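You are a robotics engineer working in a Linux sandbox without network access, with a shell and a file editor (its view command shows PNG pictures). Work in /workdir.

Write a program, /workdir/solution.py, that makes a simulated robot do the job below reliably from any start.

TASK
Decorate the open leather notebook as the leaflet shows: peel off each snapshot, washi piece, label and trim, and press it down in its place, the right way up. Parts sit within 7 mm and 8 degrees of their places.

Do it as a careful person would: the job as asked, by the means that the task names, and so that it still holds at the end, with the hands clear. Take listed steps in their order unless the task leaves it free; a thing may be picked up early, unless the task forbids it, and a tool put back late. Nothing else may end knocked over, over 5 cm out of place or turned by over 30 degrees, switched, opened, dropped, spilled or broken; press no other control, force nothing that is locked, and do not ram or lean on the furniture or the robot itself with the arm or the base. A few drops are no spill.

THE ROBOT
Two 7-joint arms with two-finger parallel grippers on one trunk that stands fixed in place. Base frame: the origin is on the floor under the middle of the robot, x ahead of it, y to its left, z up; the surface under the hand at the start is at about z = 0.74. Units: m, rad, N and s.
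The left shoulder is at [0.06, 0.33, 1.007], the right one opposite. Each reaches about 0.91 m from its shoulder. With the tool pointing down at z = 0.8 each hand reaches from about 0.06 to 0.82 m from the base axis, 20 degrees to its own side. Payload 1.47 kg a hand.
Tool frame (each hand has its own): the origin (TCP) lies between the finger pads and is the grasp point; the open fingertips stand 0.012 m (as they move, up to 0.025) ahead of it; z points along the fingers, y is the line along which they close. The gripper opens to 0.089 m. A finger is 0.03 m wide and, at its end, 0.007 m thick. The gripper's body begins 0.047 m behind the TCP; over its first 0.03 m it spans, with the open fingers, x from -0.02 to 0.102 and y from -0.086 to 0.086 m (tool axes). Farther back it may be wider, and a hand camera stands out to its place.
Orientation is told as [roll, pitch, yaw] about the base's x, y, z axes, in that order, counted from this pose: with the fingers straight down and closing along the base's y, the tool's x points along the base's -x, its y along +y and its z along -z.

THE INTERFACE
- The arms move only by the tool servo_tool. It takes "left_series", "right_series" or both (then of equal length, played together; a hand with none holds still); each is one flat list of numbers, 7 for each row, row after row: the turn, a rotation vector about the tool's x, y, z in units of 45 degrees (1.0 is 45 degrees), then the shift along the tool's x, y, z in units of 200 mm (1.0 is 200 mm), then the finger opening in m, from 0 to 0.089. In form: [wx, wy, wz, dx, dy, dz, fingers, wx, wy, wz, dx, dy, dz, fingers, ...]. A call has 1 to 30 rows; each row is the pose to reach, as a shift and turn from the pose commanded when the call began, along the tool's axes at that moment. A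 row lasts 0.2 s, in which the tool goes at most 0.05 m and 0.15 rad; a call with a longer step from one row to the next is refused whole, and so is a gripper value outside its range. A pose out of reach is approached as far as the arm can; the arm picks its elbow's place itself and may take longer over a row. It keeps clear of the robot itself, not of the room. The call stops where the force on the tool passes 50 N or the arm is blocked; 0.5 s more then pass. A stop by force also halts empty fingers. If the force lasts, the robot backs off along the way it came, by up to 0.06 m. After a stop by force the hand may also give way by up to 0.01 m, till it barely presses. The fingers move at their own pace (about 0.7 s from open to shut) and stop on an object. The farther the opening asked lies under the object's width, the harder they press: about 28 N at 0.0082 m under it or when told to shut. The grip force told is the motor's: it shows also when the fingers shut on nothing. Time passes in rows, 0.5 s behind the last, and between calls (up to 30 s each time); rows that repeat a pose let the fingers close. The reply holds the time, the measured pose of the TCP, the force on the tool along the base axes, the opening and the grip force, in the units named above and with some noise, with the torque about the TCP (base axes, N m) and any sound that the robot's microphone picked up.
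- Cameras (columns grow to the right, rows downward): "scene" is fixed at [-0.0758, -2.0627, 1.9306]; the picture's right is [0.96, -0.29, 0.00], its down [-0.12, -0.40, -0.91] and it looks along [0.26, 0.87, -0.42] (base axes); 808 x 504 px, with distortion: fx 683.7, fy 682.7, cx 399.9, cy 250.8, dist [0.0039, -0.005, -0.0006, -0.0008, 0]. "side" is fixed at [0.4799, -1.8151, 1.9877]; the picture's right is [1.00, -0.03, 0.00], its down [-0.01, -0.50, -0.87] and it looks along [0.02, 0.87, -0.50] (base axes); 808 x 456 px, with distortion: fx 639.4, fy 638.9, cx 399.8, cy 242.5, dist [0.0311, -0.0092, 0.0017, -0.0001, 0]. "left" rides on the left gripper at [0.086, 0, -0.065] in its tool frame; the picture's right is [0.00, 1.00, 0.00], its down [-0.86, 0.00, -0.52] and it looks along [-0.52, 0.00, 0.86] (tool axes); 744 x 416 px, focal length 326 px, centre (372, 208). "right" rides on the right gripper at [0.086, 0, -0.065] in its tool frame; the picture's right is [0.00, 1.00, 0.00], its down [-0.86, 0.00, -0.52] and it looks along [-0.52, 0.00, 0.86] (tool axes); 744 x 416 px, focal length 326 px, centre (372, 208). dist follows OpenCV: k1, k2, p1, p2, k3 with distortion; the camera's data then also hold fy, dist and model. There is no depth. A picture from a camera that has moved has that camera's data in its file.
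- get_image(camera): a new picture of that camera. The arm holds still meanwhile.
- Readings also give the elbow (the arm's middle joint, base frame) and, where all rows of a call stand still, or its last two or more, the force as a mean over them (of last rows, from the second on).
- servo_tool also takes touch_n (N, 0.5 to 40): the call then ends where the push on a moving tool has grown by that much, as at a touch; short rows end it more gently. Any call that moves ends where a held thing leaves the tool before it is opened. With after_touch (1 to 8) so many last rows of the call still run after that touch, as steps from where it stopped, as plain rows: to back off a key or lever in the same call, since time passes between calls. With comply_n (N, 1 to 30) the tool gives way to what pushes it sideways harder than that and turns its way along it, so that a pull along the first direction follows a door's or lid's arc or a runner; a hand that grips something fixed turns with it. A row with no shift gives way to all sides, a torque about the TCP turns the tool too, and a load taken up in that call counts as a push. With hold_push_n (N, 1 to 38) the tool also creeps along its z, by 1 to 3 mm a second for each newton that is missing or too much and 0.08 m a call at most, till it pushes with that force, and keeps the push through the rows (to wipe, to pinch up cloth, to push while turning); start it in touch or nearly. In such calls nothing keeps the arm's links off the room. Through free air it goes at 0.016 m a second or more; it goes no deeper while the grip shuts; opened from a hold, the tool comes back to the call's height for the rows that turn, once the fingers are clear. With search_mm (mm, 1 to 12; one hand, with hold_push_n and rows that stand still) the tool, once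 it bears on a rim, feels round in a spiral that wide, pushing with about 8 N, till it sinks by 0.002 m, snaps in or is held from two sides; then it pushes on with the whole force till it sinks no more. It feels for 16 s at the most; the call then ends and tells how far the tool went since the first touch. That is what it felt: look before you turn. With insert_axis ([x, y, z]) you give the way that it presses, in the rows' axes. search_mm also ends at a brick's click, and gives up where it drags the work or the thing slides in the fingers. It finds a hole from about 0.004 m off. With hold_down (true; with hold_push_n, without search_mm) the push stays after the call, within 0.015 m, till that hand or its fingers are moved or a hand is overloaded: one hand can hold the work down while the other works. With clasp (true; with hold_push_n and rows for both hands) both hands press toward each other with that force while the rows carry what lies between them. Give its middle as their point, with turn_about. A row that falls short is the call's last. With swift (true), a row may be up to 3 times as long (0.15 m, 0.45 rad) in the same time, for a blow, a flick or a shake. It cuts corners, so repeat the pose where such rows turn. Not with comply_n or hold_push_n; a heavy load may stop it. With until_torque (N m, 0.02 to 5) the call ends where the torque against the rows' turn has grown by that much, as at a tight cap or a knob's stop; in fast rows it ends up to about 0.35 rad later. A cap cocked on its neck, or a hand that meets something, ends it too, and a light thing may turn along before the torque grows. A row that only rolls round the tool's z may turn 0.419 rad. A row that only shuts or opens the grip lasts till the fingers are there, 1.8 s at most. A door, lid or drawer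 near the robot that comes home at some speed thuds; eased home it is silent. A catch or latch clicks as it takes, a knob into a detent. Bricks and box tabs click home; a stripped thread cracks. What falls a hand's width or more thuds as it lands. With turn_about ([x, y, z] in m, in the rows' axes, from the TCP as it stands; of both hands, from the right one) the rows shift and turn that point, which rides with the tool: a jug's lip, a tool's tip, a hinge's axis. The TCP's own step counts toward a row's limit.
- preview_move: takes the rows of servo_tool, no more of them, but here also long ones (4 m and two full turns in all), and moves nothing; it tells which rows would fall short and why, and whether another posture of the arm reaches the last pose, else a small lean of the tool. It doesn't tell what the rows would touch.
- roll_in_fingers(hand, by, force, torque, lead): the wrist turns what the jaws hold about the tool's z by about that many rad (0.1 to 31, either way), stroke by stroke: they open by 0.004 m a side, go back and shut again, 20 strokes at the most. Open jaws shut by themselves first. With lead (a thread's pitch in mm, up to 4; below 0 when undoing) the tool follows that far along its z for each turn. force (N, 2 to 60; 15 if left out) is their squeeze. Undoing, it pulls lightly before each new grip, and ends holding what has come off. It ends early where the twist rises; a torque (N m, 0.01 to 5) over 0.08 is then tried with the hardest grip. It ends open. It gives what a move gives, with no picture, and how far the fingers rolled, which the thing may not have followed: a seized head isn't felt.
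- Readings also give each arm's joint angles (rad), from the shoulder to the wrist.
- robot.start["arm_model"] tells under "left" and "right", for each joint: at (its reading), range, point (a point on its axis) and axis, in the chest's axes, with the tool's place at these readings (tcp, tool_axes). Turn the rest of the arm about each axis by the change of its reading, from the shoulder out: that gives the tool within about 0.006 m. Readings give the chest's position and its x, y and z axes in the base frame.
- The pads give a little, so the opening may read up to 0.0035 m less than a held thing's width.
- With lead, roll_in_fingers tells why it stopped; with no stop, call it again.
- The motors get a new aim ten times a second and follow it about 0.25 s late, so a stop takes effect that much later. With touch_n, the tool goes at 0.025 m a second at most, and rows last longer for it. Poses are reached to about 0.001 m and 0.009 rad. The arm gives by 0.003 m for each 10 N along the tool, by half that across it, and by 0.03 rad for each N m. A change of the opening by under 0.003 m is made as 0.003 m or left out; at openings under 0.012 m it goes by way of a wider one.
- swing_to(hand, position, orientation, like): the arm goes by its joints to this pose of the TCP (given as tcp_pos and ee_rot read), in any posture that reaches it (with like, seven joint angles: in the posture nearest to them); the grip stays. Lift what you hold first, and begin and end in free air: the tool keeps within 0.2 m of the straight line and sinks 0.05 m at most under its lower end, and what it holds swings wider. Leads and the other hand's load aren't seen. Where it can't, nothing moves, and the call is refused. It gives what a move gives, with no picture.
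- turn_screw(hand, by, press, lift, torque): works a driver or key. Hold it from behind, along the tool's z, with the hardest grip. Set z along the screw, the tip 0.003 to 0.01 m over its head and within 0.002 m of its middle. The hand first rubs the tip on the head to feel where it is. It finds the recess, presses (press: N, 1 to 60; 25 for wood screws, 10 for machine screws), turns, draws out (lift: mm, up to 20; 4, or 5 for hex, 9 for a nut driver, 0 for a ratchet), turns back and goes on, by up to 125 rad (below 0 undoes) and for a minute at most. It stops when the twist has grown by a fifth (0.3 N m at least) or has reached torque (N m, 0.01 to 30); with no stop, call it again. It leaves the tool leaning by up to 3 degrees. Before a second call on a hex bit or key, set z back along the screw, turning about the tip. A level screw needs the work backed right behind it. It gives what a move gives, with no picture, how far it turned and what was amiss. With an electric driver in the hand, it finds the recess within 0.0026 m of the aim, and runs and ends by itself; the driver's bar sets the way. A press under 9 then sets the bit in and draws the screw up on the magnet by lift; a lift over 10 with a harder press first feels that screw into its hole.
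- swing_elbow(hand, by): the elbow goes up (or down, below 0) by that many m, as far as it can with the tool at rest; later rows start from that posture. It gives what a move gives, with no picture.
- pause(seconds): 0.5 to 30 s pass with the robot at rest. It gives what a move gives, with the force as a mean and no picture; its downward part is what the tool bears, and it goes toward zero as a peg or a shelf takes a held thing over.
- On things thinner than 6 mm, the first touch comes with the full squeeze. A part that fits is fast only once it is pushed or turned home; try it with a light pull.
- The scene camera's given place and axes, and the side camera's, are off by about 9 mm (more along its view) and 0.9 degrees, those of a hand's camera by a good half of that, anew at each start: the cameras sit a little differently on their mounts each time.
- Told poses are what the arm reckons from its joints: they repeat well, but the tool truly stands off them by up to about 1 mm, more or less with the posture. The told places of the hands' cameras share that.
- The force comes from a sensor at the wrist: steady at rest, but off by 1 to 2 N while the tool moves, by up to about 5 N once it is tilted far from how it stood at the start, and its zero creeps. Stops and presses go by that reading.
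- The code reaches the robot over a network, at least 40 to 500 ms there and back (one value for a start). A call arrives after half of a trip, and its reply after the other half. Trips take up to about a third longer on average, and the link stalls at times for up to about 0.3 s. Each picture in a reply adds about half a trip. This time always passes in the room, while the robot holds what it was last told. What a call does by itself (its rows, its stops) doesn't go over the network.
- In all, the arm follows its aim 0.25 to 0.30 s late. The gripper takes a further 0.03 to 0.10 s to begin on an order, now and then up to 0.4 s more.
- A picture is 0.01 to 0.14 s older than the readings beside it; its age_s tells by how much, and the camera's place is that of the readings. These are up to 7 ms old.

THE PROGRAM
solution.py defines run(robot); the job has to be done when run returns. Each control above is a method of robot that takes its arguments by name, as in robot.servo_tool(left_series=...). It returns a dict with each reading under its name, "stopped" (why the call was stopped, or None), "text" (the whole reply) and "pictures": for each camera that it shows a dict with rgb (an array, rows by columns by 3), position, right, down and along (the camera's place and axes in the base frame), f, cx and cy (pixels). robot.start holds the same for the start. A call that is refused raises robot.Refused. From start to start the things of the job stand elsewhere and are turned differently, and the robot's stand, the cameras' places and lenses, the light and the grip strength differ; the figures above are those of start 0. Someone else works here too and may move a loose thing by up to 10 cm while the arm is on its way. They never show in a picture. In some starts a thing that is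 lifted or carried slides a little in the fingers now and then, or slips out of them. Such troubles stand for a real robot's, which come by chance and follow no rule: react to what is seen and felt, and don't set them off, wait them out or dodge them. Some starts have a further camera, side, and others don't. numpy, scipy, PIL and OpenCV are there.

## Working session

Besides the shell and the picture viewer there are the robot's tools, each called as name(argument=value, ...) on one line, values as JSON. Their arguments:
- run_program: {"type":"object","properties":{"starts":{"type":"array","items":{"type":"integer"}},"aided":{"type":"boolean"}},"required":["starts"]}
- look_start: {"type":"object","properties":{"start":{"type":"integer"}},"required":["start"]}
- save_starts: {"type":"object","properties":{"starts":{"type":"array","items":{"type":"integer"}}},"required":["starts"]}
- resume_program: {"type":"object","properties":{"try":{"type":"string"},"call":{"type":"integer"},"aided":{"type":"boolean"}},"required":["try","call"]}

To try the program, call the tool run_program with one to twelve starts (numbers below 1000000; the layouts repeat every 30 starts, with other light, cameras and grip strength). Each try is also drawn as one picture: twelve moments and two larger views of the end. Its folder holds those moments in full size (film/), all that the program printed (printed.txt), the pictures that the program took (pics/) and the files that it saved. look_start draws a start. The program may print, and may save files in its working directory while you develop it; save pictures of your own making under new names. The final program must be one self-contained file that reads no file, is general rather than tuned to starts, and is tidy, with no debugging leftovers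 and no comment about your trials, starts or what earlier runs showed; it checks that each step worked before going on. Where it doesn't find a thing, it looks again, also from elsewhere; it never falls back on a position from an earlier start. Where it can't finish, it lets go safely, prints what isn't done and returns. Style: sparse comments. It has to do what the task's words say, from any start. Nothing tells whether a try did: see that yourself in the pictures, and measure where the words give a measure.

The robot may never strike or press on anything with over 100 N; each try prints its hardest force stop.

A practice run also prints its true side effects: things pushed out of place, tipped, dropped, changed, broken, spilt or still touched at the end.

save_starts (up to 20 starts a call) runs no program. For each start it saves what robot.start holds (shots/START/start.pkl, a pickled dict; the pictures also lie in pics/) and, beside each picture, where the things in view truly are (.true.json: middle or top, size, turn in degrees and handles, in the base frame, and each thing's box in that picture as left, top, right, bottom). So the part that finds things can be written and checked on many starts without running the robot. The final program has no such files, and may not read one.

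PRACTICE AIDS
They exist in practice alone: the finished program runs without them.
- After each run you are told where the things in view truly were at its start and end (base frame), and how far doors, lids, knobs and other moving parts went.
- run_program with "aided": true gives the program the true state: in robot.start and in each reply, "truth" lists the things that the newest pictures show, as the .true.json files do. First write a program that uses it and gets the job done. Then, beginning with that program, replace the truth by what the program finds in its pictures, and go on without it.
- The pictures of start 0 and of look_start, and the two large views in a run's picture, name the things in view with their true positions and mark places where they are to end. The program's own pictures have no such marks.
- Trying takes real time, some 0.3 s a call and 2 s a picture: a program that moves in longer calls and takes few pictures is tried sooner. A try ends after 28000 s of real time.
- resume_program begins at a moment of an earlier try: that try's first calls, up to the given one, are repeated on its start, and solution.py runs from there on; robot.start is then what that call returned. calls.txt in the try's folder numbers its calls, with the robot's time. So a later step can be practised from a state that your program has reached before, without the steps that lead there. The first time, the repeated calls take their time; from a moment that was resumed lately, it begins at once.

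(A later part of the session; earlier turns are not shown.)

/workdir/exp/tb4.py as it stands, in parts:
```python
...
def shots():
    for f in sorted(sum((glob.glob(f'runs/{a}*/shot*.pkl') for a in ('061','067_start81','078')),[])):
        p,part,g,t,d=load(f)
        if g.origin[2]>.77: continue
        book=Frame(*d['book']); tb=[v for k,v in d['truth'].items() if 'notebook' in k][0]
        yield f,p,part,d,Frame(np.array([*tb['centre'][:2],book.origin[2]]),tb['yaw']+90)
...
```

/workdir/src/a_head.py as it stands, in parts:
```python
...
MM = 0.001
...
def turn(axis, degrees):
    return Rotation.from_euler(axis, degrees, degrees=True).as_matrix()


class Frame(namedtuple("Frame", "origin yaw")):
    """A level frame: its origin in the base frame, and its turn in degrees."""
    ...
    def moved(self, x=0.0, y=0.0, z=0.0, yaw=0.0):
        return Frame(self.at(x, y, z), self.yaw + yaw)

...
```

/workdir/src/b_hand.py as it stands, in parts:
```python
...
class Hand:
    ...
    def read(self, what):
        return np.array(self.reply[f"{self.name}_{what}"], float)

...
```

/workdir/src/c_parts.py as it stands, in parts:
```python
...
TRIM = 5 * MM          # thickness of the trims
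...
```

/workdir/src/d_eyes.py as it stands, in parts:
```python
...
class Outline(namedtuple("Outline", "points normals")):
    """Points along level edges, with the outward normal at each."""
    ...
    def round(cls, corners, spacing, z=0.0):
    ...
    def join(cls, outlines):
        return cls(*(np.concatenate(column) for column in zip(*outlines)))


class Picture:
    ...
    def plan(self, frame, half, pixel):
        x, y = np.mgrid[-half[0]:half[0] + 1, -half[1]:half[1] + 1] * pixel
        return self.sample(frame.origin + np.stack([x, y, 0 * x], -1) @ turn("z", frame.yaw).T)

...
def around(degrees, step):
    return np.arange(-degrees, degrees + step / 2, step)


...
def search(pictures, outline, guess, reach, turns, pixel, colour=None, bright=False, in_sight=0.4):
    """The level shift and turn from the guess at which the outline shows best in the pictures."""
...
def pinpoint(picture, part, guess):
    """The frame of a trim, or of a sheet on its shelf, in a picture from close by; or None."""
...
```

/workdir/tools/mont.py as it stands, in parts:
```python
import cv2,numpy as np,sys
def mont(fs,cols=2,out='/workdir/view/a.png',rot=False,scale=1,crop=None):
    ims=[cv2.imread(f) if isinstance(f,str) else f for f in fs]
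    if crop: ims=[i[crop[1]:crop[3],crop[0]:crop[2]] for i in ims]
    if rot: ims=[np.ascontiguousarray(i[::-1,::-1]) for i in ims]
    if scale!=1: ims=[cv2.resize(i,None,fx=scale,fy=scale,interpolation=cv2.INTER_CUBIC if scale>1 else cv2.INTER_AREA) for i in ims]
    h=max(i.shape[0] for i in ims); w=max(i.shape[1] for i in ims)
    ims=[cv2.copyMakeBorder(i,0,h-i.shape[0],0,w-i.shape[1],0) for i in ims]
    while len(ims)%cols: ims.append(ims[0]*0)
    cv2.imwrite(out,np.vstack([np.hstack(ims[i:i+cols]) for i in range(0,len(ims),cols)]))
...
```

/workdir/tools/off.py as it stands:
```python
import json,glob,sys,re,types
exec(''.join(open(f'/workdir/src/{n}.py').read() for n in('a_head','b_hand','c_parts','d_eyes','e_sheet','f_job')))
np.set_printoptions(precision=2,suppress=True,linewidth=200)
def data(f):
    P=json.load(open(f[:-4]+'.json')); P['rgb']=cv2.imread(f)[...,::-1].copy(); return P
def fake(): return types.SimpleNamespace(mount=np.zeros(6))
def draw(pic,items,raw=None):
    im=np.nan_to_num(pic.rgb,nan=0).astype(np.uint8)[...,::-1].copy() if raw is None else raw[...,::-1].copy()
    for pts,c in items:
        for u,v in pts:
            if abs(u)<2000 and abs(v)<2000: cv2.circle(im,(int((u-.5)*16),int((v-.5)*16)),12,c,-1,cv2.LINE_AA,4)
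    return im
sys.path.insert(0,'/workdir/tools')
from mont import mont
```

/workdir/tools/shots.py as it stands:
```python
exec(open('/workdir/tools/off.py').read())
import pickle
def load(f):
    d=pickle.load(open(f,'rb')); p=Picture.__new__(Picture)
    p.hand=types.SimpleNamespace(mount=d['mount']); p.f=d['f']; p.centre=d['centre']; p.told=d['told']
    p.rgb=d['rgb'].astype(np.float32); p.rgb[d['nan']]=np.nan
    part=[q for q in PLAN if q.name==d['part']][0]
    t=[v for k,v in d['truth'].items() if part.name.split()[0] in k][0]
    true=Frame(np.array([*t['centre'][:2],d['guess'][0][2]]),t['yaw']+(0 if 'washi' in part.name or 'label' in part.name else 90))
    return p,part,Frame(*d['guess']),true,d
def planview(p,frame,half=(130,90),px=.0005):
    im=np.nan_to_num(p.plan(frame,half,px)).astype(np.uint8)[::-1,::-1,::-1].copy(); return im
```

run_program(starts=[141,110,94,145])

```text
start 141: the program ran to its end; ended at 885 s after 528 calls; force stops 0; side effects: none; picture: runs/084_start141/film.png
truly, at the start (base frame, m): small lake snapshot middle [0.498, 0.247, 0.819], turned -90.0 degrees; small meadow snapshot middle [0.486, 0.142, 0.819], turned -90.0 degrees; small sunset snapshot middle [0.486, -0.242, 0.819], turned -90.0 degrees; small snow snapshot middle [0.496, -0.347, 0.819], turned -90.0 degrees; long beige washi piece middle [0.348, 0.165, 0.787], turned 0.0 degrees; long teal washi piece middle [0.348, 0.115, 0.787], turned 0.0 degrees; long red washi piece middle [0.348, -0.215, 0.787], turned 0.0 degrees; long blue washi piece middle [0.348, -0.265, 0.787], turned 0.0 degrees; yellow caption label middle [0.485, 0.332, 0.819], turned 0.0 degrees; pink caption label middle [0.485, -0.432, 0.819], turned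 0.0 degrees; stick-on wax seal middle [0.337, 0.24, 0.79], turned -90.0 degrees; stick-on gold star middle [0.338, 0.31, 0.79], turned -90.0 degrees; stick-on purple heart middle [0.337, -0.34, 0.79], turned -90.0 degrees; stick-on mint button middle [0.337, -0.41, 0.79], turned -90.0 degrees; sticker project board middle [0.405, -0.05, 0.779], turned -90.0 degrees; open leather notebook middle [0.44, -0.05, 0.75], turned -90.0 degrees
truly, at the end (base frame, m): small lake snapshot middle [0.499, 0.02, 0.753], turned -90.0 degrees; small meadow snapshot middle [0.397, 0.011, 0.753], turned -90.0 degrees; small sunset snapshot middle [0.505, -0.099, 0.753], turned -90.0 degrees; small snow snapshot middle [0.414, -0.113, 0.753], turned -90.0 degrees; long beige washi piece middle [0.441, 0.015, 0.753], turned -90.0 degrees; long teal washi piece middle [0.465, -0.097, 0.753], turned -90.0 degrees; long red washi piece middle [0.367, -0.101, 0.753], turned -90.0 degrees; long blue washi piece middle [0.496, -0.026, 0.753], turned 0.0 degrees; yellow caption label middle [0.354, 0.034, 0.753], turned -90.0 degrees; pink caption label middle [0.344, -0.114, 0.753], turned -90.0 degrees; stick-on wax seal middle [0.354, -0.015, 0.755], turned -90.0 degrees; stick-on gold star middle [0.394, -0.061, 0.755], turned -91.0 degrees; stick-on purple heart middle [0.435, -0.062, 0.756], turned -89.0 degrees; stick-on mint button middle [0.346, -0.065, 0.755], turned -69.0 degrees
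All parts are pressed down in their places.

start 110: the program ran to its end; ended at 807 s after 487 calls; force stops 0; side effects: none; picture: runs/084_start110/film.png
truly, at the start (base frame, m): small lake snapshot middle [0.548, 0.397, 0.819], turned -90.0 degrees; small meadow snapshot middle [0.536, 0.292, 0.819], turned -90.0 degrees; small sunset snapshot middle [0.536, -0.092, 0.819], turned -90.0 degrees; small snow snapshot middle [0.546, -0.197, 0.819], turned -90.0 degrees; long beige washi piece middle [0.398, 0.315, 0.787], turned 0.0 degrees; long teal washi piece middle [0.398, 0.265, 0.787], turned 0.0 degrees; long red washi piece middle [0.398, -0.065, 0.787], turned 0.0 degrees; long blue washi piece middle [0.398, -0.115, 0.787], turned 0.0 degrees; yellow caption label middle [0.535, 0.482, 0.819], turned 0.0 degrees; pink caption label middle [0.535, -0.282, 0.819], turned 0.0 degrees; stick-on wax seal middle [0.387, 0.39, 0.79], turned -90.0 degrees; stick-on gold star middle [0.388, 0.46, 0.79], turned -90.0 degrees; stick-on purple heart middle [0.387, -0.19, 0.79], turned -90.0 degrees; stick-on mint button middle [0.387, -0.26, 0.79], turned -90.0 degrees; sticker project board middle [0.455, 0.1, 0.779], turned -90.0 degrees; open leather notebook middle [0.49, 0.1, 0.75], turned -90.0 degrees
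truly, at the end (base frame, m): small lake snapshot middle [0.553, 0.163, 0.753], turned -90.0 degrees; small meadow snapshot middle [0.452, 0.155, 0.753], turned -90.0 degrees; small sunset snapshot middle [0.561, 0.048, 0.753], turned -90.0 degrees; small snow snapshot middle [0.472, 0.032, 0.753], turned -90.0 degrees; long beige washi piece middle [0.496, 0.161, 0.753], turned -90.0 degrees; long teal washi piece middle [0.521, 0.047, 0.753], turned -90.0 degrees; long red washi piece middle [0.424, 0.042, 0.753], turned -90.0 degrees; long blue washi piece middle [0.552, 0.117, 0.753], turned 0.0 degrees; yellow caption label middle [0.407, 0.178, 0.753], turned -90.0 degrees; pink caption label middle [0.402, 0.029, 0.753], turned -90.0 degrees; stick-on wax seal middle [0.407, 0.127, 0.755], turned -90.0 degrees; stick-on gold star middle [0.451, 0.081, 0.756], turned -91.0 degrees; stick-on purple heart middle [0.49, 0.083, 0.756], turned -90.0 degrees; stick-on mint button middle [0.405, 0.078, 0.756], turned -90.0 degrees
All parts are pressed down in their places.

start 94: the program ran to its end; ended at 942 s after 527 calls; force stops 0; side effects: none; picture: runs/084_start94/film.png
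truly, at the start (base frame, m): small lake snapshot middle [0.498, 0.397, 0.819], turned -90.0 degrees; small meadow snapshot middle [0.486, 0.292, 0.819], turned -90.0 degrees; small sunset snapshot middle [0.486, -0.092, 0.819], turned -90.0 degrees; small snow snapshot middle [0.496, -0.197, 0.819], turned -90.0 degrees; long beige washi piece middle [0.348, 0.315, 0.787], turned 0.0 degrees; long teal washi piece middle [0.348, 0.265, 0.787], turned 0.0 degrees; long red washi piece middle [0.348, -0.065, 0.787], turned 0.0 degrees; long blue washi piece middle [0.348, -0.115, 0.787], turned 0.0 degrees; yellow caption label middle [0.485, 0.482, 0.819], turned 0.0 degrees; pink caption label middle [0.485, -0.282, 0.819], turned 0.0 degrees; stick-on wax seal middle [0.337, 0.39, 0.79], turned -90.0 degrees; stick-on gold star middle [0.338, 0.46, 0.79], turned -90.0 degrees; stick-on purple heart middle [0.337, -0.19, 0.79], turned -90.0 degrees; stick-on mint button middle [0.337, -0.26, 0.79], turned -90.0 degrees; sticker project board middle [0.405, 0.1, 0.779], turned -90.0 degrees; open leather notebook middle [0.44, 0.1, 0.75], turned -90.0 degrees
truly, at the end (base frame, m): small lake snapshot middle [0.496, 0.175, 0.753], turned -91.0 degrees; small meadow snapshot middle [0.396, 0.169, 0.753], turned -91.0 degrees; small sunset snapshot middle [0.503, 0.055, 0.753], turned -90.0 degrees; small snow snapshot middle [0.413, 0.046, 0.753], turned -90.0 degrees; long beige washi piece middle [0.441, 0.17, 0.753], turned -91.0 degrees; long teal washi piece middle [0.462, 0.059, 0.753], turned -91.0 degrees; long red washi piece middle [0.365, 0.054, 0.753], turned -90.0 degrees; long blue washi piece middle [0.496, 0.13, 0.753], turned -1.0 degrees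; yellow caption label middle [0.353, 0.187, 0.753], turned -91.0 degrees; pink caption label middle [0.342, 0.045, 0.753], turned -94.0 degrees; stick-on wax seal middle [0.35, 0.141, 0.755], turned -91.0 degrees; stick-on gold star middle [0.394, 0.095, 0.755], turned -91.0 degrees; stick-on purple heart middle [0.433, 0.094, 0.755], turned -91.0 degrees; stick-on mint button middle [0.348, 0.09, 0.756], turned -91.0 degrees
pink label: it does not show where it should
All parts are pressed down in their places.

start 145: the program ran to its end; ended at 1072 s after 534 calls; force stops 0; side effects: none; picture: runs/084_start145/film.png
truly, at the start (base frame, m): small lake snapshot middle [0.548, 0.447, 0.819], turned -90.0 degrees; small meadow snapshot middle [0.536, 0.342, 0.819], turned -90.0 degrees; small sunset snapshot middle [0.536, -0.042, 0.819], turned -90.0 degrees; small snow snapshot middle [0.546, -0.147, 0.819], turned -90.0 degrees; long beige washi piece middle [0.398, 0.365, 0.787], turned 0.0 degrees; long teal washi piece middle [0.398, 0.315, 0.787], turned 0.0 degrees; long red washi piece middle [0.398, -0.015, 0.787], turned 0.0 degrees; long blue washi piece middle [0.398, -0.065, 0.787], turned 0.0 degrees; yellow caption label middle [0.535, 0.532, 0.819], turned 0.0 degrees; pink caption label middle [0.535, -0.232, 0.819], turned 0.0 degrees; stick-on wax seal middle [0.387, 0.44, 0.79], turned -90.0 degrees; stick-on gold star middle [0.388, 0.51, 0.79], turned -90.0 degrees; stick-on purple heart middle [0.387, -0.14, 0.79], turned -90.0 degrees; stick-on mint button middle [0.387, -0.21, 0.79], turned -90.0 degrees; sticker project board middle [0.455, 0.15, 0.779], turned -90.0 degrees; open leather notebook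 middle [0.49, 0.15, 0.75], turned -90.0 degrees
truly, at the end (base frame, m): small lake snapshot middle [0.554, 0.209, 0.753], turned -91.0 degrees; small meadow snapshot middle [0.454, 0.201, 0.753], turned -91.0 degrees; small sunset snapshot middle [0.562, 0.088, 0.753], turned -89.0 degrees; small snow snapshot middle [0.469, 0.078, 0.753], turned -91.0 degrees; long beige washi piece middle [0.498, 0.204, 0.753], turned -91.0 degrees; long teal washi piece middle [0.522, 0.092, 0.753], turned -91.0 degrees; long red washi piece middle [0.422, 0.087, 0.753], turned -90.0 degrees; long blue washi piece middle [0.552, 0.161, 0.753], turned -1.0 degrees; yellow caption label middle [0.412, 0.22, 0.753], turned -91.0 degrees; pink caption label middle [0.401, 0.074, 0.753], turned -91.0 degrees; stick-on wax seal middle [0.407, 0.172, 0.756], turned -91.0 degrees; stick-on gold star middle [0.452, 0.128, 0.755], turned -91.0 degrees; stick-on purple heart middle [0.489, 0.127, 0.755], turned -91.0 degrees; stick-on mint button middle [0.405, 0.122, 0.756], turned -90.0 degrees
gold star: the fingers do not get down beside it
All parts are pressed down in their places.
```

```bash
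cd /workdir && cp solution.py old/solution_084.py && cp -r src old/src_084 && ls runs/084_start141 runs/084_start141/film && ls runs/084_start141/pics | tail -20 && tail -60 runs/084_start141/calls.txt | cut -c1-220
```

```text
runs/084_start141:
calls.txt
film
film.png
pics
printed.txt
solution.py

runs/084_start141/film:
00_0s.png
01_43s.png
02_81s.png
03_103s.png
04_148s.png
05_211s.png
06_296s.png
07_411s.png
08_575s.png
09_676s.png
10_789s.png
11_885s.png
525_right.json
525_right.png
531_right.json
531_right.png
537_right.json
537_right.png
544_right.json
544_right.png
550_right.json
550_right.png
555_right.json
555_right.png
559_right.json
559_right.png
565_right.json
565_right.png
574_right.json
574_right.png
580_right.json
580_right.png
458 806.6 s servo_tool
459 807.6 s servo_tool
460 808.9 s servo_tool
461 810.2 s servo_tool
462 810.3 s get_image
463 811.9 s servo_tool
464 813.6 s servo_tool
465 815.1 s servo_tool
466 816.1 s servo_tool
467 817.8 s servo_tool
468 817.9 s get_image
469 819.4 s servo_tool
470 820.6 s servo_tool
471 821.7 s servo_tool
472 823.0 s servo_tool
473 824.2 s servo_tool
474 824.3 s get_image
475 826.0 s servo_tool
476 827.6 s servo_tool
477 829.6 s servo_tool
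478 830.7 s servo_tool
479 832.2 s servo_tool
480 832.3 s get_image
481 833.8 s servo_tool
482 835.0 s servo_tool
483 836.1 s servo_tool
484 837.4 s servo_tool
485 838.6 s servo_tool
486 838.8 s get_image
487 840.3 s servo_tool
488 842.7 s servo_tool
489 843.6 s servo_tool
490 844.7 s servo_tool
491 844.8 s get_image
492 846.5 s servo_tool
493 852.8 s servo_tool
494 852.9 s preview_move
495 853.0 s get_image
496 854.3 s servo_tool
497 856.0 s servo_tool
498 857.7 s servo_tool
499 858.7 s servo_tool
500 863.4 s servo_tool
501 863.5 s get_image
502 864.9 s servo_tool
503 866.0 s servo_tool
504 867.0 s servo_tool
505 868.3 s servo_tool
506 869.8 s servo_tool
507 872.4 s swing_to
508 873.8 s swing_to
509 875.2 s servo_tool
510 875.3 s get_image
511 876.7 s servo_tool
512 879.1 s servo_tool
513 880.0 s servo_tool
514 881.1 s servo_tool
515 881.2 s get_image
516 882.6 s servo_tool
517 884.9 s swing_to
```

View /workdir/runs/084_start141/film.png

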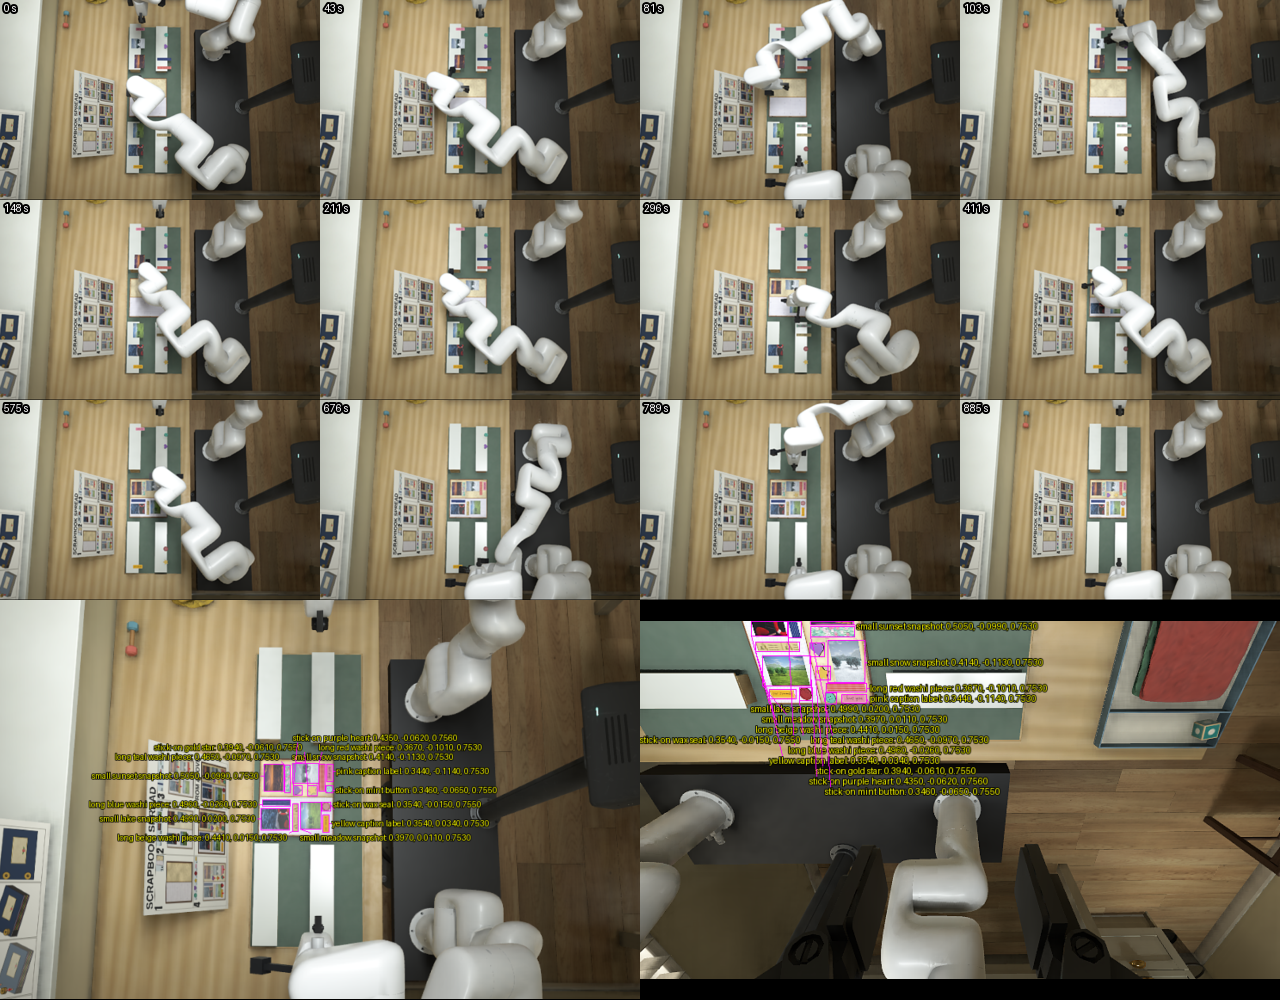

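```bash
cd /workdir && python3 - <<'E'
from PIL import Image
import glob
fs=sorted(glob.glob('runs/084_start141/pics/*_right.png'))[-5:]
print(fs)
W=Image.new('RGB',(744*2,416*2))
for k,f in enumerate(fs[1:]):
    W.paste(Image.open(f),((k%2)*744,(k//2)*416))
W.save('view/mint141.png')
E
ls view | tail -30
```

```text
['runs/084_start141/pics/555_right.png', 'runs/084_start141/pics/559_right.png', 'runs/084_start141/pics/565_right.png', 'runs/084_start141/pics/574_right.png', 'runs/084_start141/pics/580_right.png']
a.png
b.png
mint141.png
ra.png
rb.png
```

View /workdir/view/mint141.png

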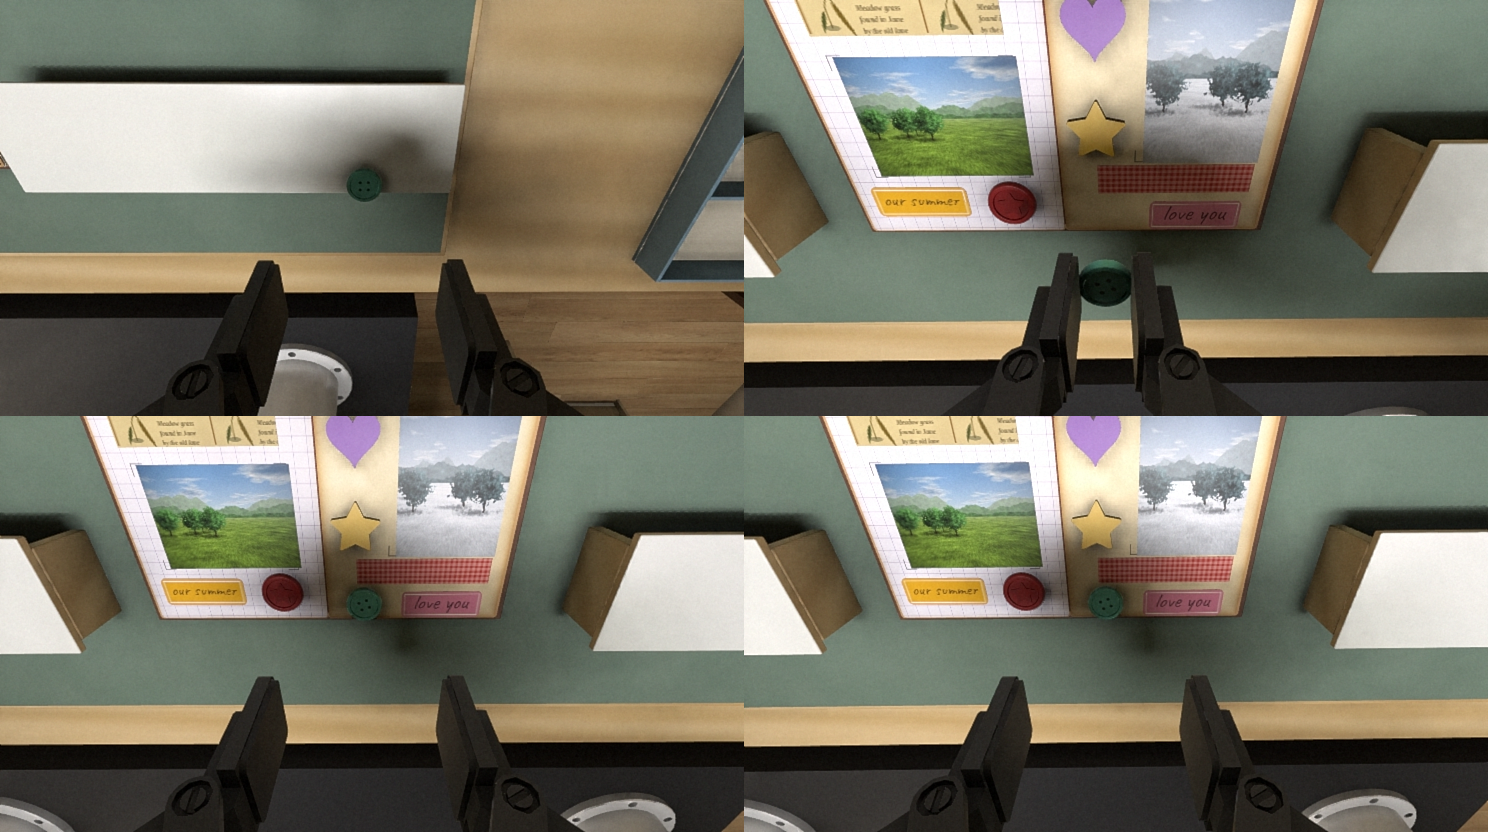

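```bash
cd /workdir && ls exp | tr '\n' ' '; echo; sed -n 1,30p exp/tb4.py; ls runs/*/shot*.pkl | wc -l; ls runs/*/shot*.pkl | cut -d/ -f2 | sort | uniq -c | tr '\n' ' '
```

```text
c1.py dbg.py drift.py e1.py e10.py e11.py e12.py e13.py e14.py e15.py e16.py e17.py e18.py e19.py e2.py e20.py e21.py e3.py e4.py e5.py e6.py e7.py e8.py e9.py fb.py feas.py fin.py fl.py fl2.py fl3.py j1.py j2.py j3.py j4.py k1.py k10.py k11.py k12.py k13.py k14.py k15.py k16.py k2.py k3.py k4.py k5.py k6.py k7.py k8.py k9.py mani.py p1.py p2.py plan.py plan2.py plan3.py plan4.py plan5.py plan6.py plan7.py plan8.py pv.py queue.txt r39.py steep.py sw.py sw2.py sw3.json sw3.py sw4.py tab.py tb.py tb10.py tb2.py tb3.py tb4.py tb5.py tb6.py tb7.py tb8.py tb9.py x1.py 
exec(open('/workdir/tools/shots.py').read())
import time
rng=np.random.default_rng(0)
def shots():
    for f in sorted(sum((glob.glob(f'runs/{a}*/shot*.pkl') for a in ('061','067_start81','078')),[])):
        p,part,g,t,d=load(f)
        if g.origin[2]>.77: continue
        book=Frame(*d['book']); tb=[v for k,v in d['truth'].items() if 'notebook' in k][0]
        yield f,p,part,d,Frame(np.array([*tb['centre'][:2],book.origin[2]]),tb['yaw']+90)
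if __name__=='__main__':
  for f,p,part,d,tb in shots():
    job=Job.__new__(Job); out=[]; t0=time.time()
    for dx,dy in((0,0),(4,1),(-4,-1),(8,0),(-8,0),(0,7)):
        job.book=tb.moved(dx*MM,dy*MM); ok=job.track_book(p); e=tb.local(job.book.origin)[:2]*1e3
        out.append((ok,*e))
    o=np.array(out); bad=(np.hypot(o[:,1],o[:,2])>2.6)&(o[:,0]>0)
    if bad.any() or not o[:,0].all(): print(f[5:8],f[14:16],f[-7:-4],d['kind'],part.name[:6],' '.join('%s%.0f,%.0f'%('' if a else '!',b,c) for a,b,c in out))
  print((time.time()-t0)/6)
807
      8 056_start39       5 059_start47      54 061_start47      46 062_start33      50 062_start34      53 062_start46      53 062_start81      60 067_start34      57 067_start81      27 069_start31      14 069_start33      24 069_start34      21 069_start39      59 078_start64      53 078_start91       4 080_start64      55 081_start111      55 081_start115      57 081_start80      52 081_start99 
```

```bash
cd /workdir && cat tools/shots.py && cat > exp/disc1.py <<'E'
exec(open('/workdir/tools/shots.py').read())
from PIL import Image
rows={'wax':[],'mint':[]}
for f in sorted(glob.glob('runs/*/shot*.pkl')):
    try: p,part,g,t,d=load(f)
    except Exception as e: continue
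    if part.shape!='disc': continue
    fr=pinpoint(p,part,g)
    if fr is None: print('none',f); continue
    im=np.nan_to_num(p.plan(fr.moved(z=TRIM),(56,56),0.25*MM))[::-1,::-1]
    im=(im*160/im[30:82,30:82].max(-1).mean()).clip(0,255).astype(np.uint8).copy()
    cv2.putText(im,'%s %.0f'%(f[5:8],t.yaw-fr.yaw if t else 999),(0,10),0,.4,(0,0,255))
    rows[part.name.split()[0]].append(im)
ims=rows['wax']+rows['mint']; print(len(rows['wax']),len(rows['mint']))
n=13; W=np.zeros((113*((len(ims)+n-1)//n),113*n,3),np.uint8)
for k,im in enumerate(ims): W[k//n*113:k//n*113+113,k%n*113:k%n*113+113]=im
Image.fromarray(W).save('view/a.png')
E
python3 exp/disc1.py
```

```text
exec(open('/workdir/tools/off.py').read())
import pickle
def load(f):
    d=pickle.load(open(f,'rb')); p=Picture.__new__(Picture)
    p.hand=types.SimpleNamespace(mount=d['mount']); p.f=d['f']; p.centre=d['centre']; p.told=d['told']
    p.rgb=d['rgb'].astype(np.float32); p.rgb[d['nan']]=np.nan
    part=[q for q in PLAN if q.name==d['part']][0]
    t=[v for k,v in d['truth'].items() if part.name.split()[0] in k][0]
    true=Frame(np.array([*t['centre'][:2],d['guess'][0][2]]),t['yaw']+(0 if 'washi' in part.name or 'label' in part.name else 90))
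    return p,part,Frame(*d['guess']),true,d
def planview(p,frame,half=(130,90),px=.0005):
    im=np.nan_to_num(p.plan(frame,half,px)).astype(np.uint8)[::-1,::-1,::-1].copy(); return im
none runs/067_start34/shot059.pkl
none runs/067_start34/shot060.pkl
39 37
```

View /workdir/view/a.png

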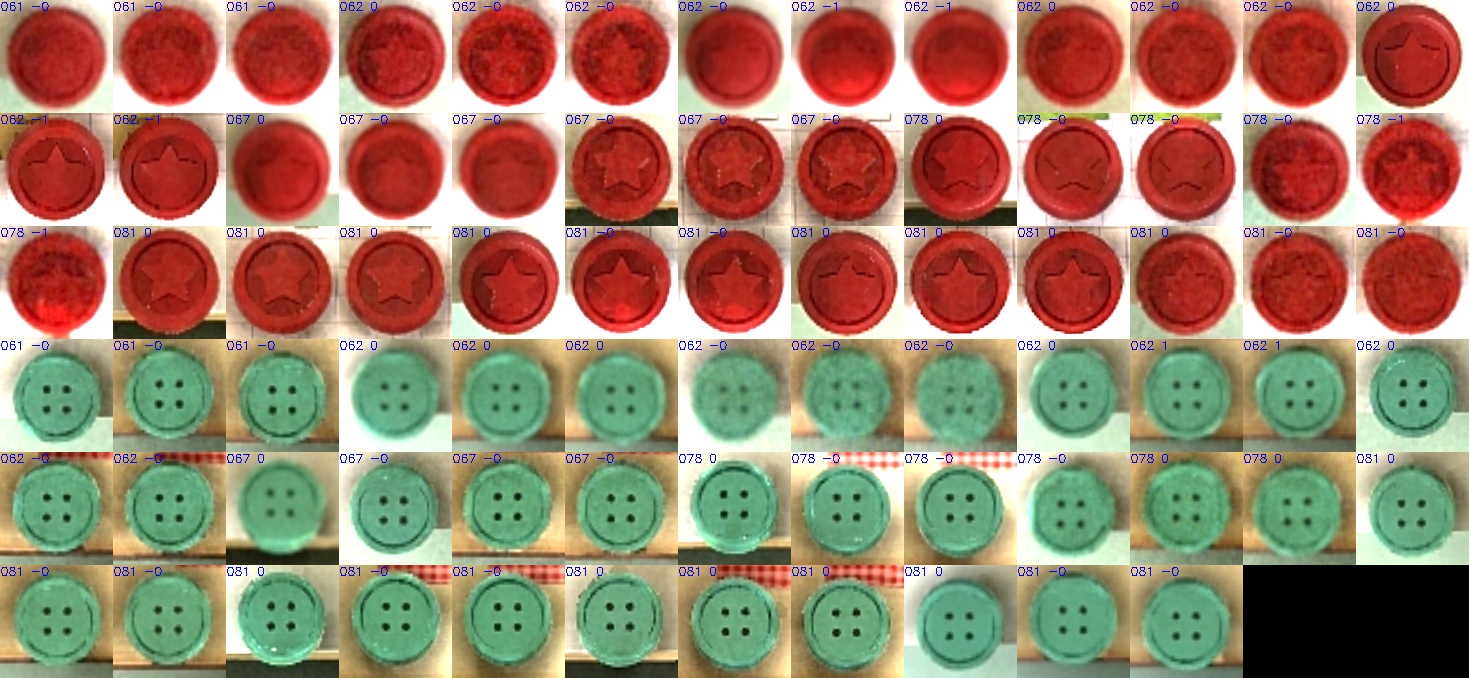

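```bash
cd /workdir && cat > exp/disc2.py <<'E'
exec(open('/workdir/tools/shots.py').read())
import os
if os.path.exists('/tmp/discs.pkl'): L=pickle.load(open('/tmp/discs.pkl','rb'))
else:
    L=[]
    for f in sorted(glob.glob('runs/*/shot*.pkl')):
        try: p,part,g,t,d=load(f)
        except Exception as e: continue
        if part.shape!='disc': continue
        fr=pinpoint(p,part,g)
        if fr is not None: L.append((f,tuple(fr),t.yaw))
    pickle.dump(L,open('/tmp/discs.pkl','wb'))
D=[(f,*load(f)[:2],Frame(fr[0],ty)) for f,fr,ty in L]
def ring(r,n):
    t=np.linspace(0,2*np.pi,n,endpoint=False); return np.c_[np.cos(t),np.sin(t)]*np.resize(r,n)[:,None]
def star(R,k,z=TRIM): return Outline.round(ring([R,R*k],10),.5*MM,z)
def holes(a,r): return Outline.join([Outline.round(ring(r,10)[::-1]+(x,y),MM,TRIM) for x in(a,-a) for y in(a,-a)])
rng=np.random.default_rng(0)
def test(name,o,px,span,reach=1.5*MM):
    e=[];s=[]
    for f,p,part,fr in D:
        if name not in part.name: continue
        m=search([p],o,fr.moved(yaw=rng.uniform(-20,20)),reach,around(span,2),px,bright=True)
        e.append((m.frame.yaw-fr.yaw+span)%(2*span)-span); s.append(m.score)
    return np.array(e),np.array(s)
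if __name__=='__main__':
  for px in(.35*MM,.5*MM):
    e,s=test('mint',holes(2.4*MM,1.1*MM),px,45); print('mint',px,e.mean(),e.std(),np.abs(e).max(),s.min().round(2),s.mean().round(2))
  for px in(.35*MM,.5*MM):
   for R,k in((7,.5),(6.5,.5),(7,.45),(7.5,.45)):
    e,s=test('wax',star(R*MM,k),px,36); print('wax',px,R,k,e.mean().round(1),e.std().round(1),np.sort(np.abs(e))[-6:].round(0),(s.min()*100).round(1),(s.mean()*100).round(1))
E
time python3 exp/disc2.py
```

```text
mint 0.00035 -0.04221839114956275 1.6021875731186408 4.179862439359937 0.41 0.63
mint 0.0005 0.07176646385263508 1.6326609635049452 3.3427213922077783 0.48 0.67
wax 0.00035 7 0.5 0.3 9.7 [13. 13. 14. 22. 33. 35.] 4.9 15.7
wax 0.00035 6.5 0.5 2.4 7.7 [ 7. 12. 13. 23. 24. 30.] 6.2 14.9
wax 0.00035 7 0.45 1.4 9.0 [ 7. 15. 20. 24. 28. 31.] 4.9 13.7
wax 0.00035 7.5 0.45 0.3 10.1 [14. 16. 17. 21. 32. 35.] 4.6 14.7
wax 0.0005 7 0.5 2.9 9.8 [12. 14. 16. 30. 32. 34.] 5.4 17.1
wax 0.0005 6.5 0.5 1.1 6.8 [ 7.  7.  8. 11. 14. 34.] 6.4 15.8
wax 0.0005 7 0.45 1.0 10.2 [14. 14. 23. 26. 31. 32.] 5.8 15.2
wax 0.0005 7.5 0.45 2.7 10.8 [13. 14. 23. 30. 34. 35.] 5.5 16.0
real	0m38.796s
user	0m38.153s
sys	0m0.403s
```

```bash
cd /workdir && cat > exp/disc3.py <<'E'
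__name__='x'
exec(open('/workdir/exp/disc2.py').read())
PX=.25*MM
def shape(part,yaw,R=6.6,k=.48,half=40):
    S=4; im=np.zeros(((2*half+1)*S,)*2,np.uint8); c=((2*half+1)*S-1)/2
    rot=turn('z',yaw)[:2,:2]
    polys=[ring([R*MM,R*k*MM],10)] if 'wax' in part.name else [ring(1.0*MM,12)+(x*2.4*MM,y*2.4*MM) for x in(1,-1) for y in(1,-1)]
    cv2.fillPoly(im,[np.round(((q@rot.T)[:,::-1]/PX*S+c)*16).astype(np.int32) for q in polys],255,shift=4)
    im=cv2.resize(im.astype(np.float32)/255,(2*half+1,)*2,interpolation=cv2.INTER_AREA)
    return im if 'wax' in part.name else -im
x,y=np.mgrid[-40:41,-40:41]*.25; r=np.hypot(x,y)
def est(p,part,fr,R=6.6,k=.48,b1=1.5,b2=5,rmax=7.2,sh=5,ch=None,deriv=True):
    band=lambda im: cv2.GaussianBlur(im,(0,0),b1)-cv2.GaussianBlur(im,(0,0),b2)
    pl=p.plan(fr.moved(z=TRIM),(40+sh,40+sh),PX); tone=np.log(np.nan_to_num(pl)@np.float32([.6,.3,.1])+10)
    t=band(tone); m=(r<rmax).astype(np.float32)
    en=cv2.matchTemplate(t*t,m,cv2.TM_CCORR)
    span=36 if 'wax' in part.name else 45
    yaws=around(span,2); sc=[]
    for yaw in yaws:
        s=band(shape(part,yaw,R,k)); B=[s*m]+([g*m for g in np.gradient(s)] if deriv else [])
        c=[cv2.matchTemplate(t,(b/np.linalg.norm(b)).astype(np.float32),cv2.TM_CCORR) for b in B]
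        c[0]=c[0].clip(0)
        sc.append((sum(v**2 for v in c)/en).max())
    sc=np.array(sc); return yaws[sc.argmax()],sc
def test(name,**k):
    e=[];s=[]
    for f,p,part,fr in D:
        if name not in part.name: continue
        d=rng.uniform(-20,20); a,sc=est(p,part,fr.moved(yaw=d),**k); span=36 if 'wax' in part.name else 45
        e.append((a+d+span)%(2*span)-span); s.append(sc.max())
    e=np.array(e);s=np.array(s); print(name,k,e.mean().round(1),e.std().round(1),np.sort(np.abs(e))[-6:].round(0),s.min().round(2),s.mean().round(2),flush=True)
if 1:
  test('mint'); test('mint',deriv=False)
  for k in(dict(),dict(deriv=False),dict(b1=1,b2=3),dict(b1=2,b2=4),dict(rmax=6.5),dict(rmax=6.5,b2=3.5),dict(R=7),dict(R=6.2),dict(R=7,k=.45),dict(k=.52),dict(sh=3),dict(rmax=6,b2=3)): test('wax',**k)
E
time python3 exp/disc3.py
```

```text
mint {} 0.1 0.7 [1. 1. 1. 1. 1. 2.] 0.77 0.91
mint {'deriv': False} 0.3 0.8 [1. 1. 1. 1. 2. 3.] 0.76 0.89
wax {} 3.4 9.7 [ 7. 16. 26. 30. 31. 33.] 0.07 0.2
wax {'deriv': False} 1.7 12.3 [27. 29. 30. 31. 31. 35.] 0.06 0.17
wax {'b1': 1, 'b2': 3} 1.2 5.8 [ 4.  5.  5.  8. 11. 32.] 0.05 0.13
wax {'b1': 2, 'b2': 4} 1.9 8.1 [ 5.  8.  8. 15. 33. 33.] 0.07 0.2
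wax {'rmax': 6.5} 2.0 7.9 [ 6.  8.  9. 16. 30. 32.] 0.1 0.23
wax {'rmax': 6.5, 'b2': 3.5} 1.0 6.1 [ 4.  5.  8. 11. 12. 32.] 0.09 0.19
wax {'R': 7} 2.4 9.9 [11. 19. 27. 28. 30. 32.] 0.07 0.23
wax {'R': 6.2} 2.6 10.3 [11. 12. 28. 31. 32. 34.] 0.07 0.17
wax {'R': 7, 'k': 0.45} 2.3 8.7 [ 9.  9. 15. 27. 30. 33.] 0.06 0.21
wax {'k': 0.52} 2.1 9.0 [ 9. 12. 18. 27. 29. 33.] 0.07 0.22
wax {'sh': 3} 1.9 7.6 [ 5.  8.  8. 15. 30. 32.] 0.06 0.2
wax {'rmax': 6, 'b2': 3} 1.0 6.1 [ 5.  5.  6.  9. 12. 32.] 0.1 0.2
real	0m39.087s
user	0m38.399s
sys	0m0.293s
```

```bash
cd /workdir && cat > exp/disc4.py <<'E'
src=open('/workdir/exp/disc3.py').read().split('if 1:')[0]
exec(src)
def est(p,part,fr,R=6.8,k=.48,b1=1.5,rmax=7.2,sh=4,deg=4,deriv=True,b0=0):
    pl=p.plan(fr.moved(z=TRIM),(40+sh,40+sh),PX); tone=np.log(np.nan_to_num(pl)@np.float32([.6,.3,.1])+10)
    if b0: tone=cv2.GaussianBlur(tone,(0,0),b0)
    m=r<rmax; X,Y=x[m]/7,y[m]/7
    Q=np.linalg.qr(np.array([X**i*Y**j for i in range(deg+1) for j in range(deg+1-i)]).T)[0]
    flat=lambda A:A-A@Q@Q.T
    T=flat(np.array([tone[i:i+81,j:j+81][m] for i in range(0,2*sh+1,2) for j in range(0,2*sh+1,2)])); T/=np.linalg.norm(T,axis=1)[:,None]
    span=36 if 'wax' in part.name else 45
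    yaws=around(span,2); sc=[]
    for yaw in yaws:
        s=cv2.GaussianBlur(shape(part,yaw,R,k),(0,0),b1); B=flat(np.array([g[m] for g in [s,*(np.gradient(s) if deriv else [])]])); B/=np.linalg.norm(B,axis=1)[:,None]
        c=T@B.T; c[:,0]=c[:,0].clip(0); sc.append((c**2).sum(1).max())
    sc=np.array(sc); return yaws[sc.argmax()],sc
if len(sys.argv)>1:
  test('mint'); test('mint',deriv=False)
  for k in(dict(),dict(deriv=False),dict(b1=2.5),dict(b1=2.5,b0=1.5),dict(deg=2),dict(deg=3),dict(deg=6),dict(rmax=6.5),dict(rmax=6.5,deg=3),dict(rmax=6.5,deriv=False),dict(rmax=6),dict(rmax=6,deg=2),dict(R=7.2),dict(sh=2)): test('wax',**k)
E
sed -i '1i import sys' exp/disc4.py; time python3 exp/disc4.py 1
```

```text
mint {} 0.1 0.7 [1. 1. 1. 1. 1. 2.] 0.79 0.88
mint {'deriv': False} 0.2 0.9 [1. 1. 1. 2. 2. 3.] 0.54 0.81
wax {} 3.0 9.6 [ 9. 16. 25. 28. 31. 32.] 0.09 0.22
wax {'deriv': False} 2.2 14.9 [31. 31. 33. 33. 34. 34.] 0.05 0.16
wax {'b1': 2.5} 2.6 9.4 [10. 17. 18. 27. 31. 34.] 0.08 0.23
wax {'b1': 2.5, 'b0': 1.5} 2.4 9.5 [ 7. 17. 18. 27. 33. 33.] 0.11 0.3
wax {'deg': 2} 4.9 10.8 [23. 26. 28. 30. 32. 32.] 0.1 0.21
wax {'deg': 3} 4.4 12.6 [27. 31. 31. 32. 32. 33.] 0.09 0.22
wax {'deg': 6} 1.0 6.6 [ 4.  4.  4.  9. 19. 34.] 0.09 0.22
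wax {'rmax': 6.5} 3.0 9.0 [ 8. 11. 21. 24. 31. 34.] 0.11 0.25
wax {'rmax': 6.5, 'deg': 3} 3.6 9.9 [13. 17. 24. 32. 32. 33.] 0.11 0.24
wax {'rmax': 6.5, 'deriv': False} 2.3 14.9 [30. 31. 33. 34. 35. 35.] 0.08 0.2
wax {'rmax': 6} 3.0 8.6 [ 6. 10. 21. 25. 30. 32.] 0.13 0.28
wax {'rmax': 6, 'deg': 2} 3.0 8.6 [ 5.  9. 16. 24. 30. 34.] 0.1 0.24
wax {'R': 7.2} 2.7 9.8 [ 9. 16. 26. 27. 32. 32.] 0.08 0.25
wax {'sh': 2} 2.6 8.7 [ 8. 11. 17. 25. 28. 33.] 0.07 0.21
real	0m8.734s
user	0m16.344s
sys	0m0.245s
```

```bash
cd /workdir && cat > exp/disc5.py <<'E'
exec(open('/workdir/exp/disc4.py').read())
from PIL import Image
ims=[]
for f,p,part,fr in D:
    if 'wax' not in part.name: continue
    a,sc=est(p,part,fr)
    t=np.log(np.nan_to_num(p.plan(fr.moved(z=TRIM),(56,56),PX))@np.float32([.6,.3,.1])+10)
    t=t-cv2.GaussianBlur(t,(0,0),8); im=(128+40*t/t[32:80,32:80].std()).clip(0,255).astype(np.uint8)[::-1,::-1]
    im=np.dstack([im]*3).copy(); cv2.putText(im,'%.0f %.2f'%(a,sc.max()),(0,10),0,.4,(255,0,0)); ims.append(im)
n=12; W=np.zeros((113*((len(ims)+n-1)//n),113*n,3),np.uint8)
for k,im in enumerate(ims): W[k//n*113:k//n*113+113,k%n*113:k%n*113+113]=im
Image.fromarray(W).save('view/a.png')
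E
python3 exp/disc5.py
```

```text
(no output)
```

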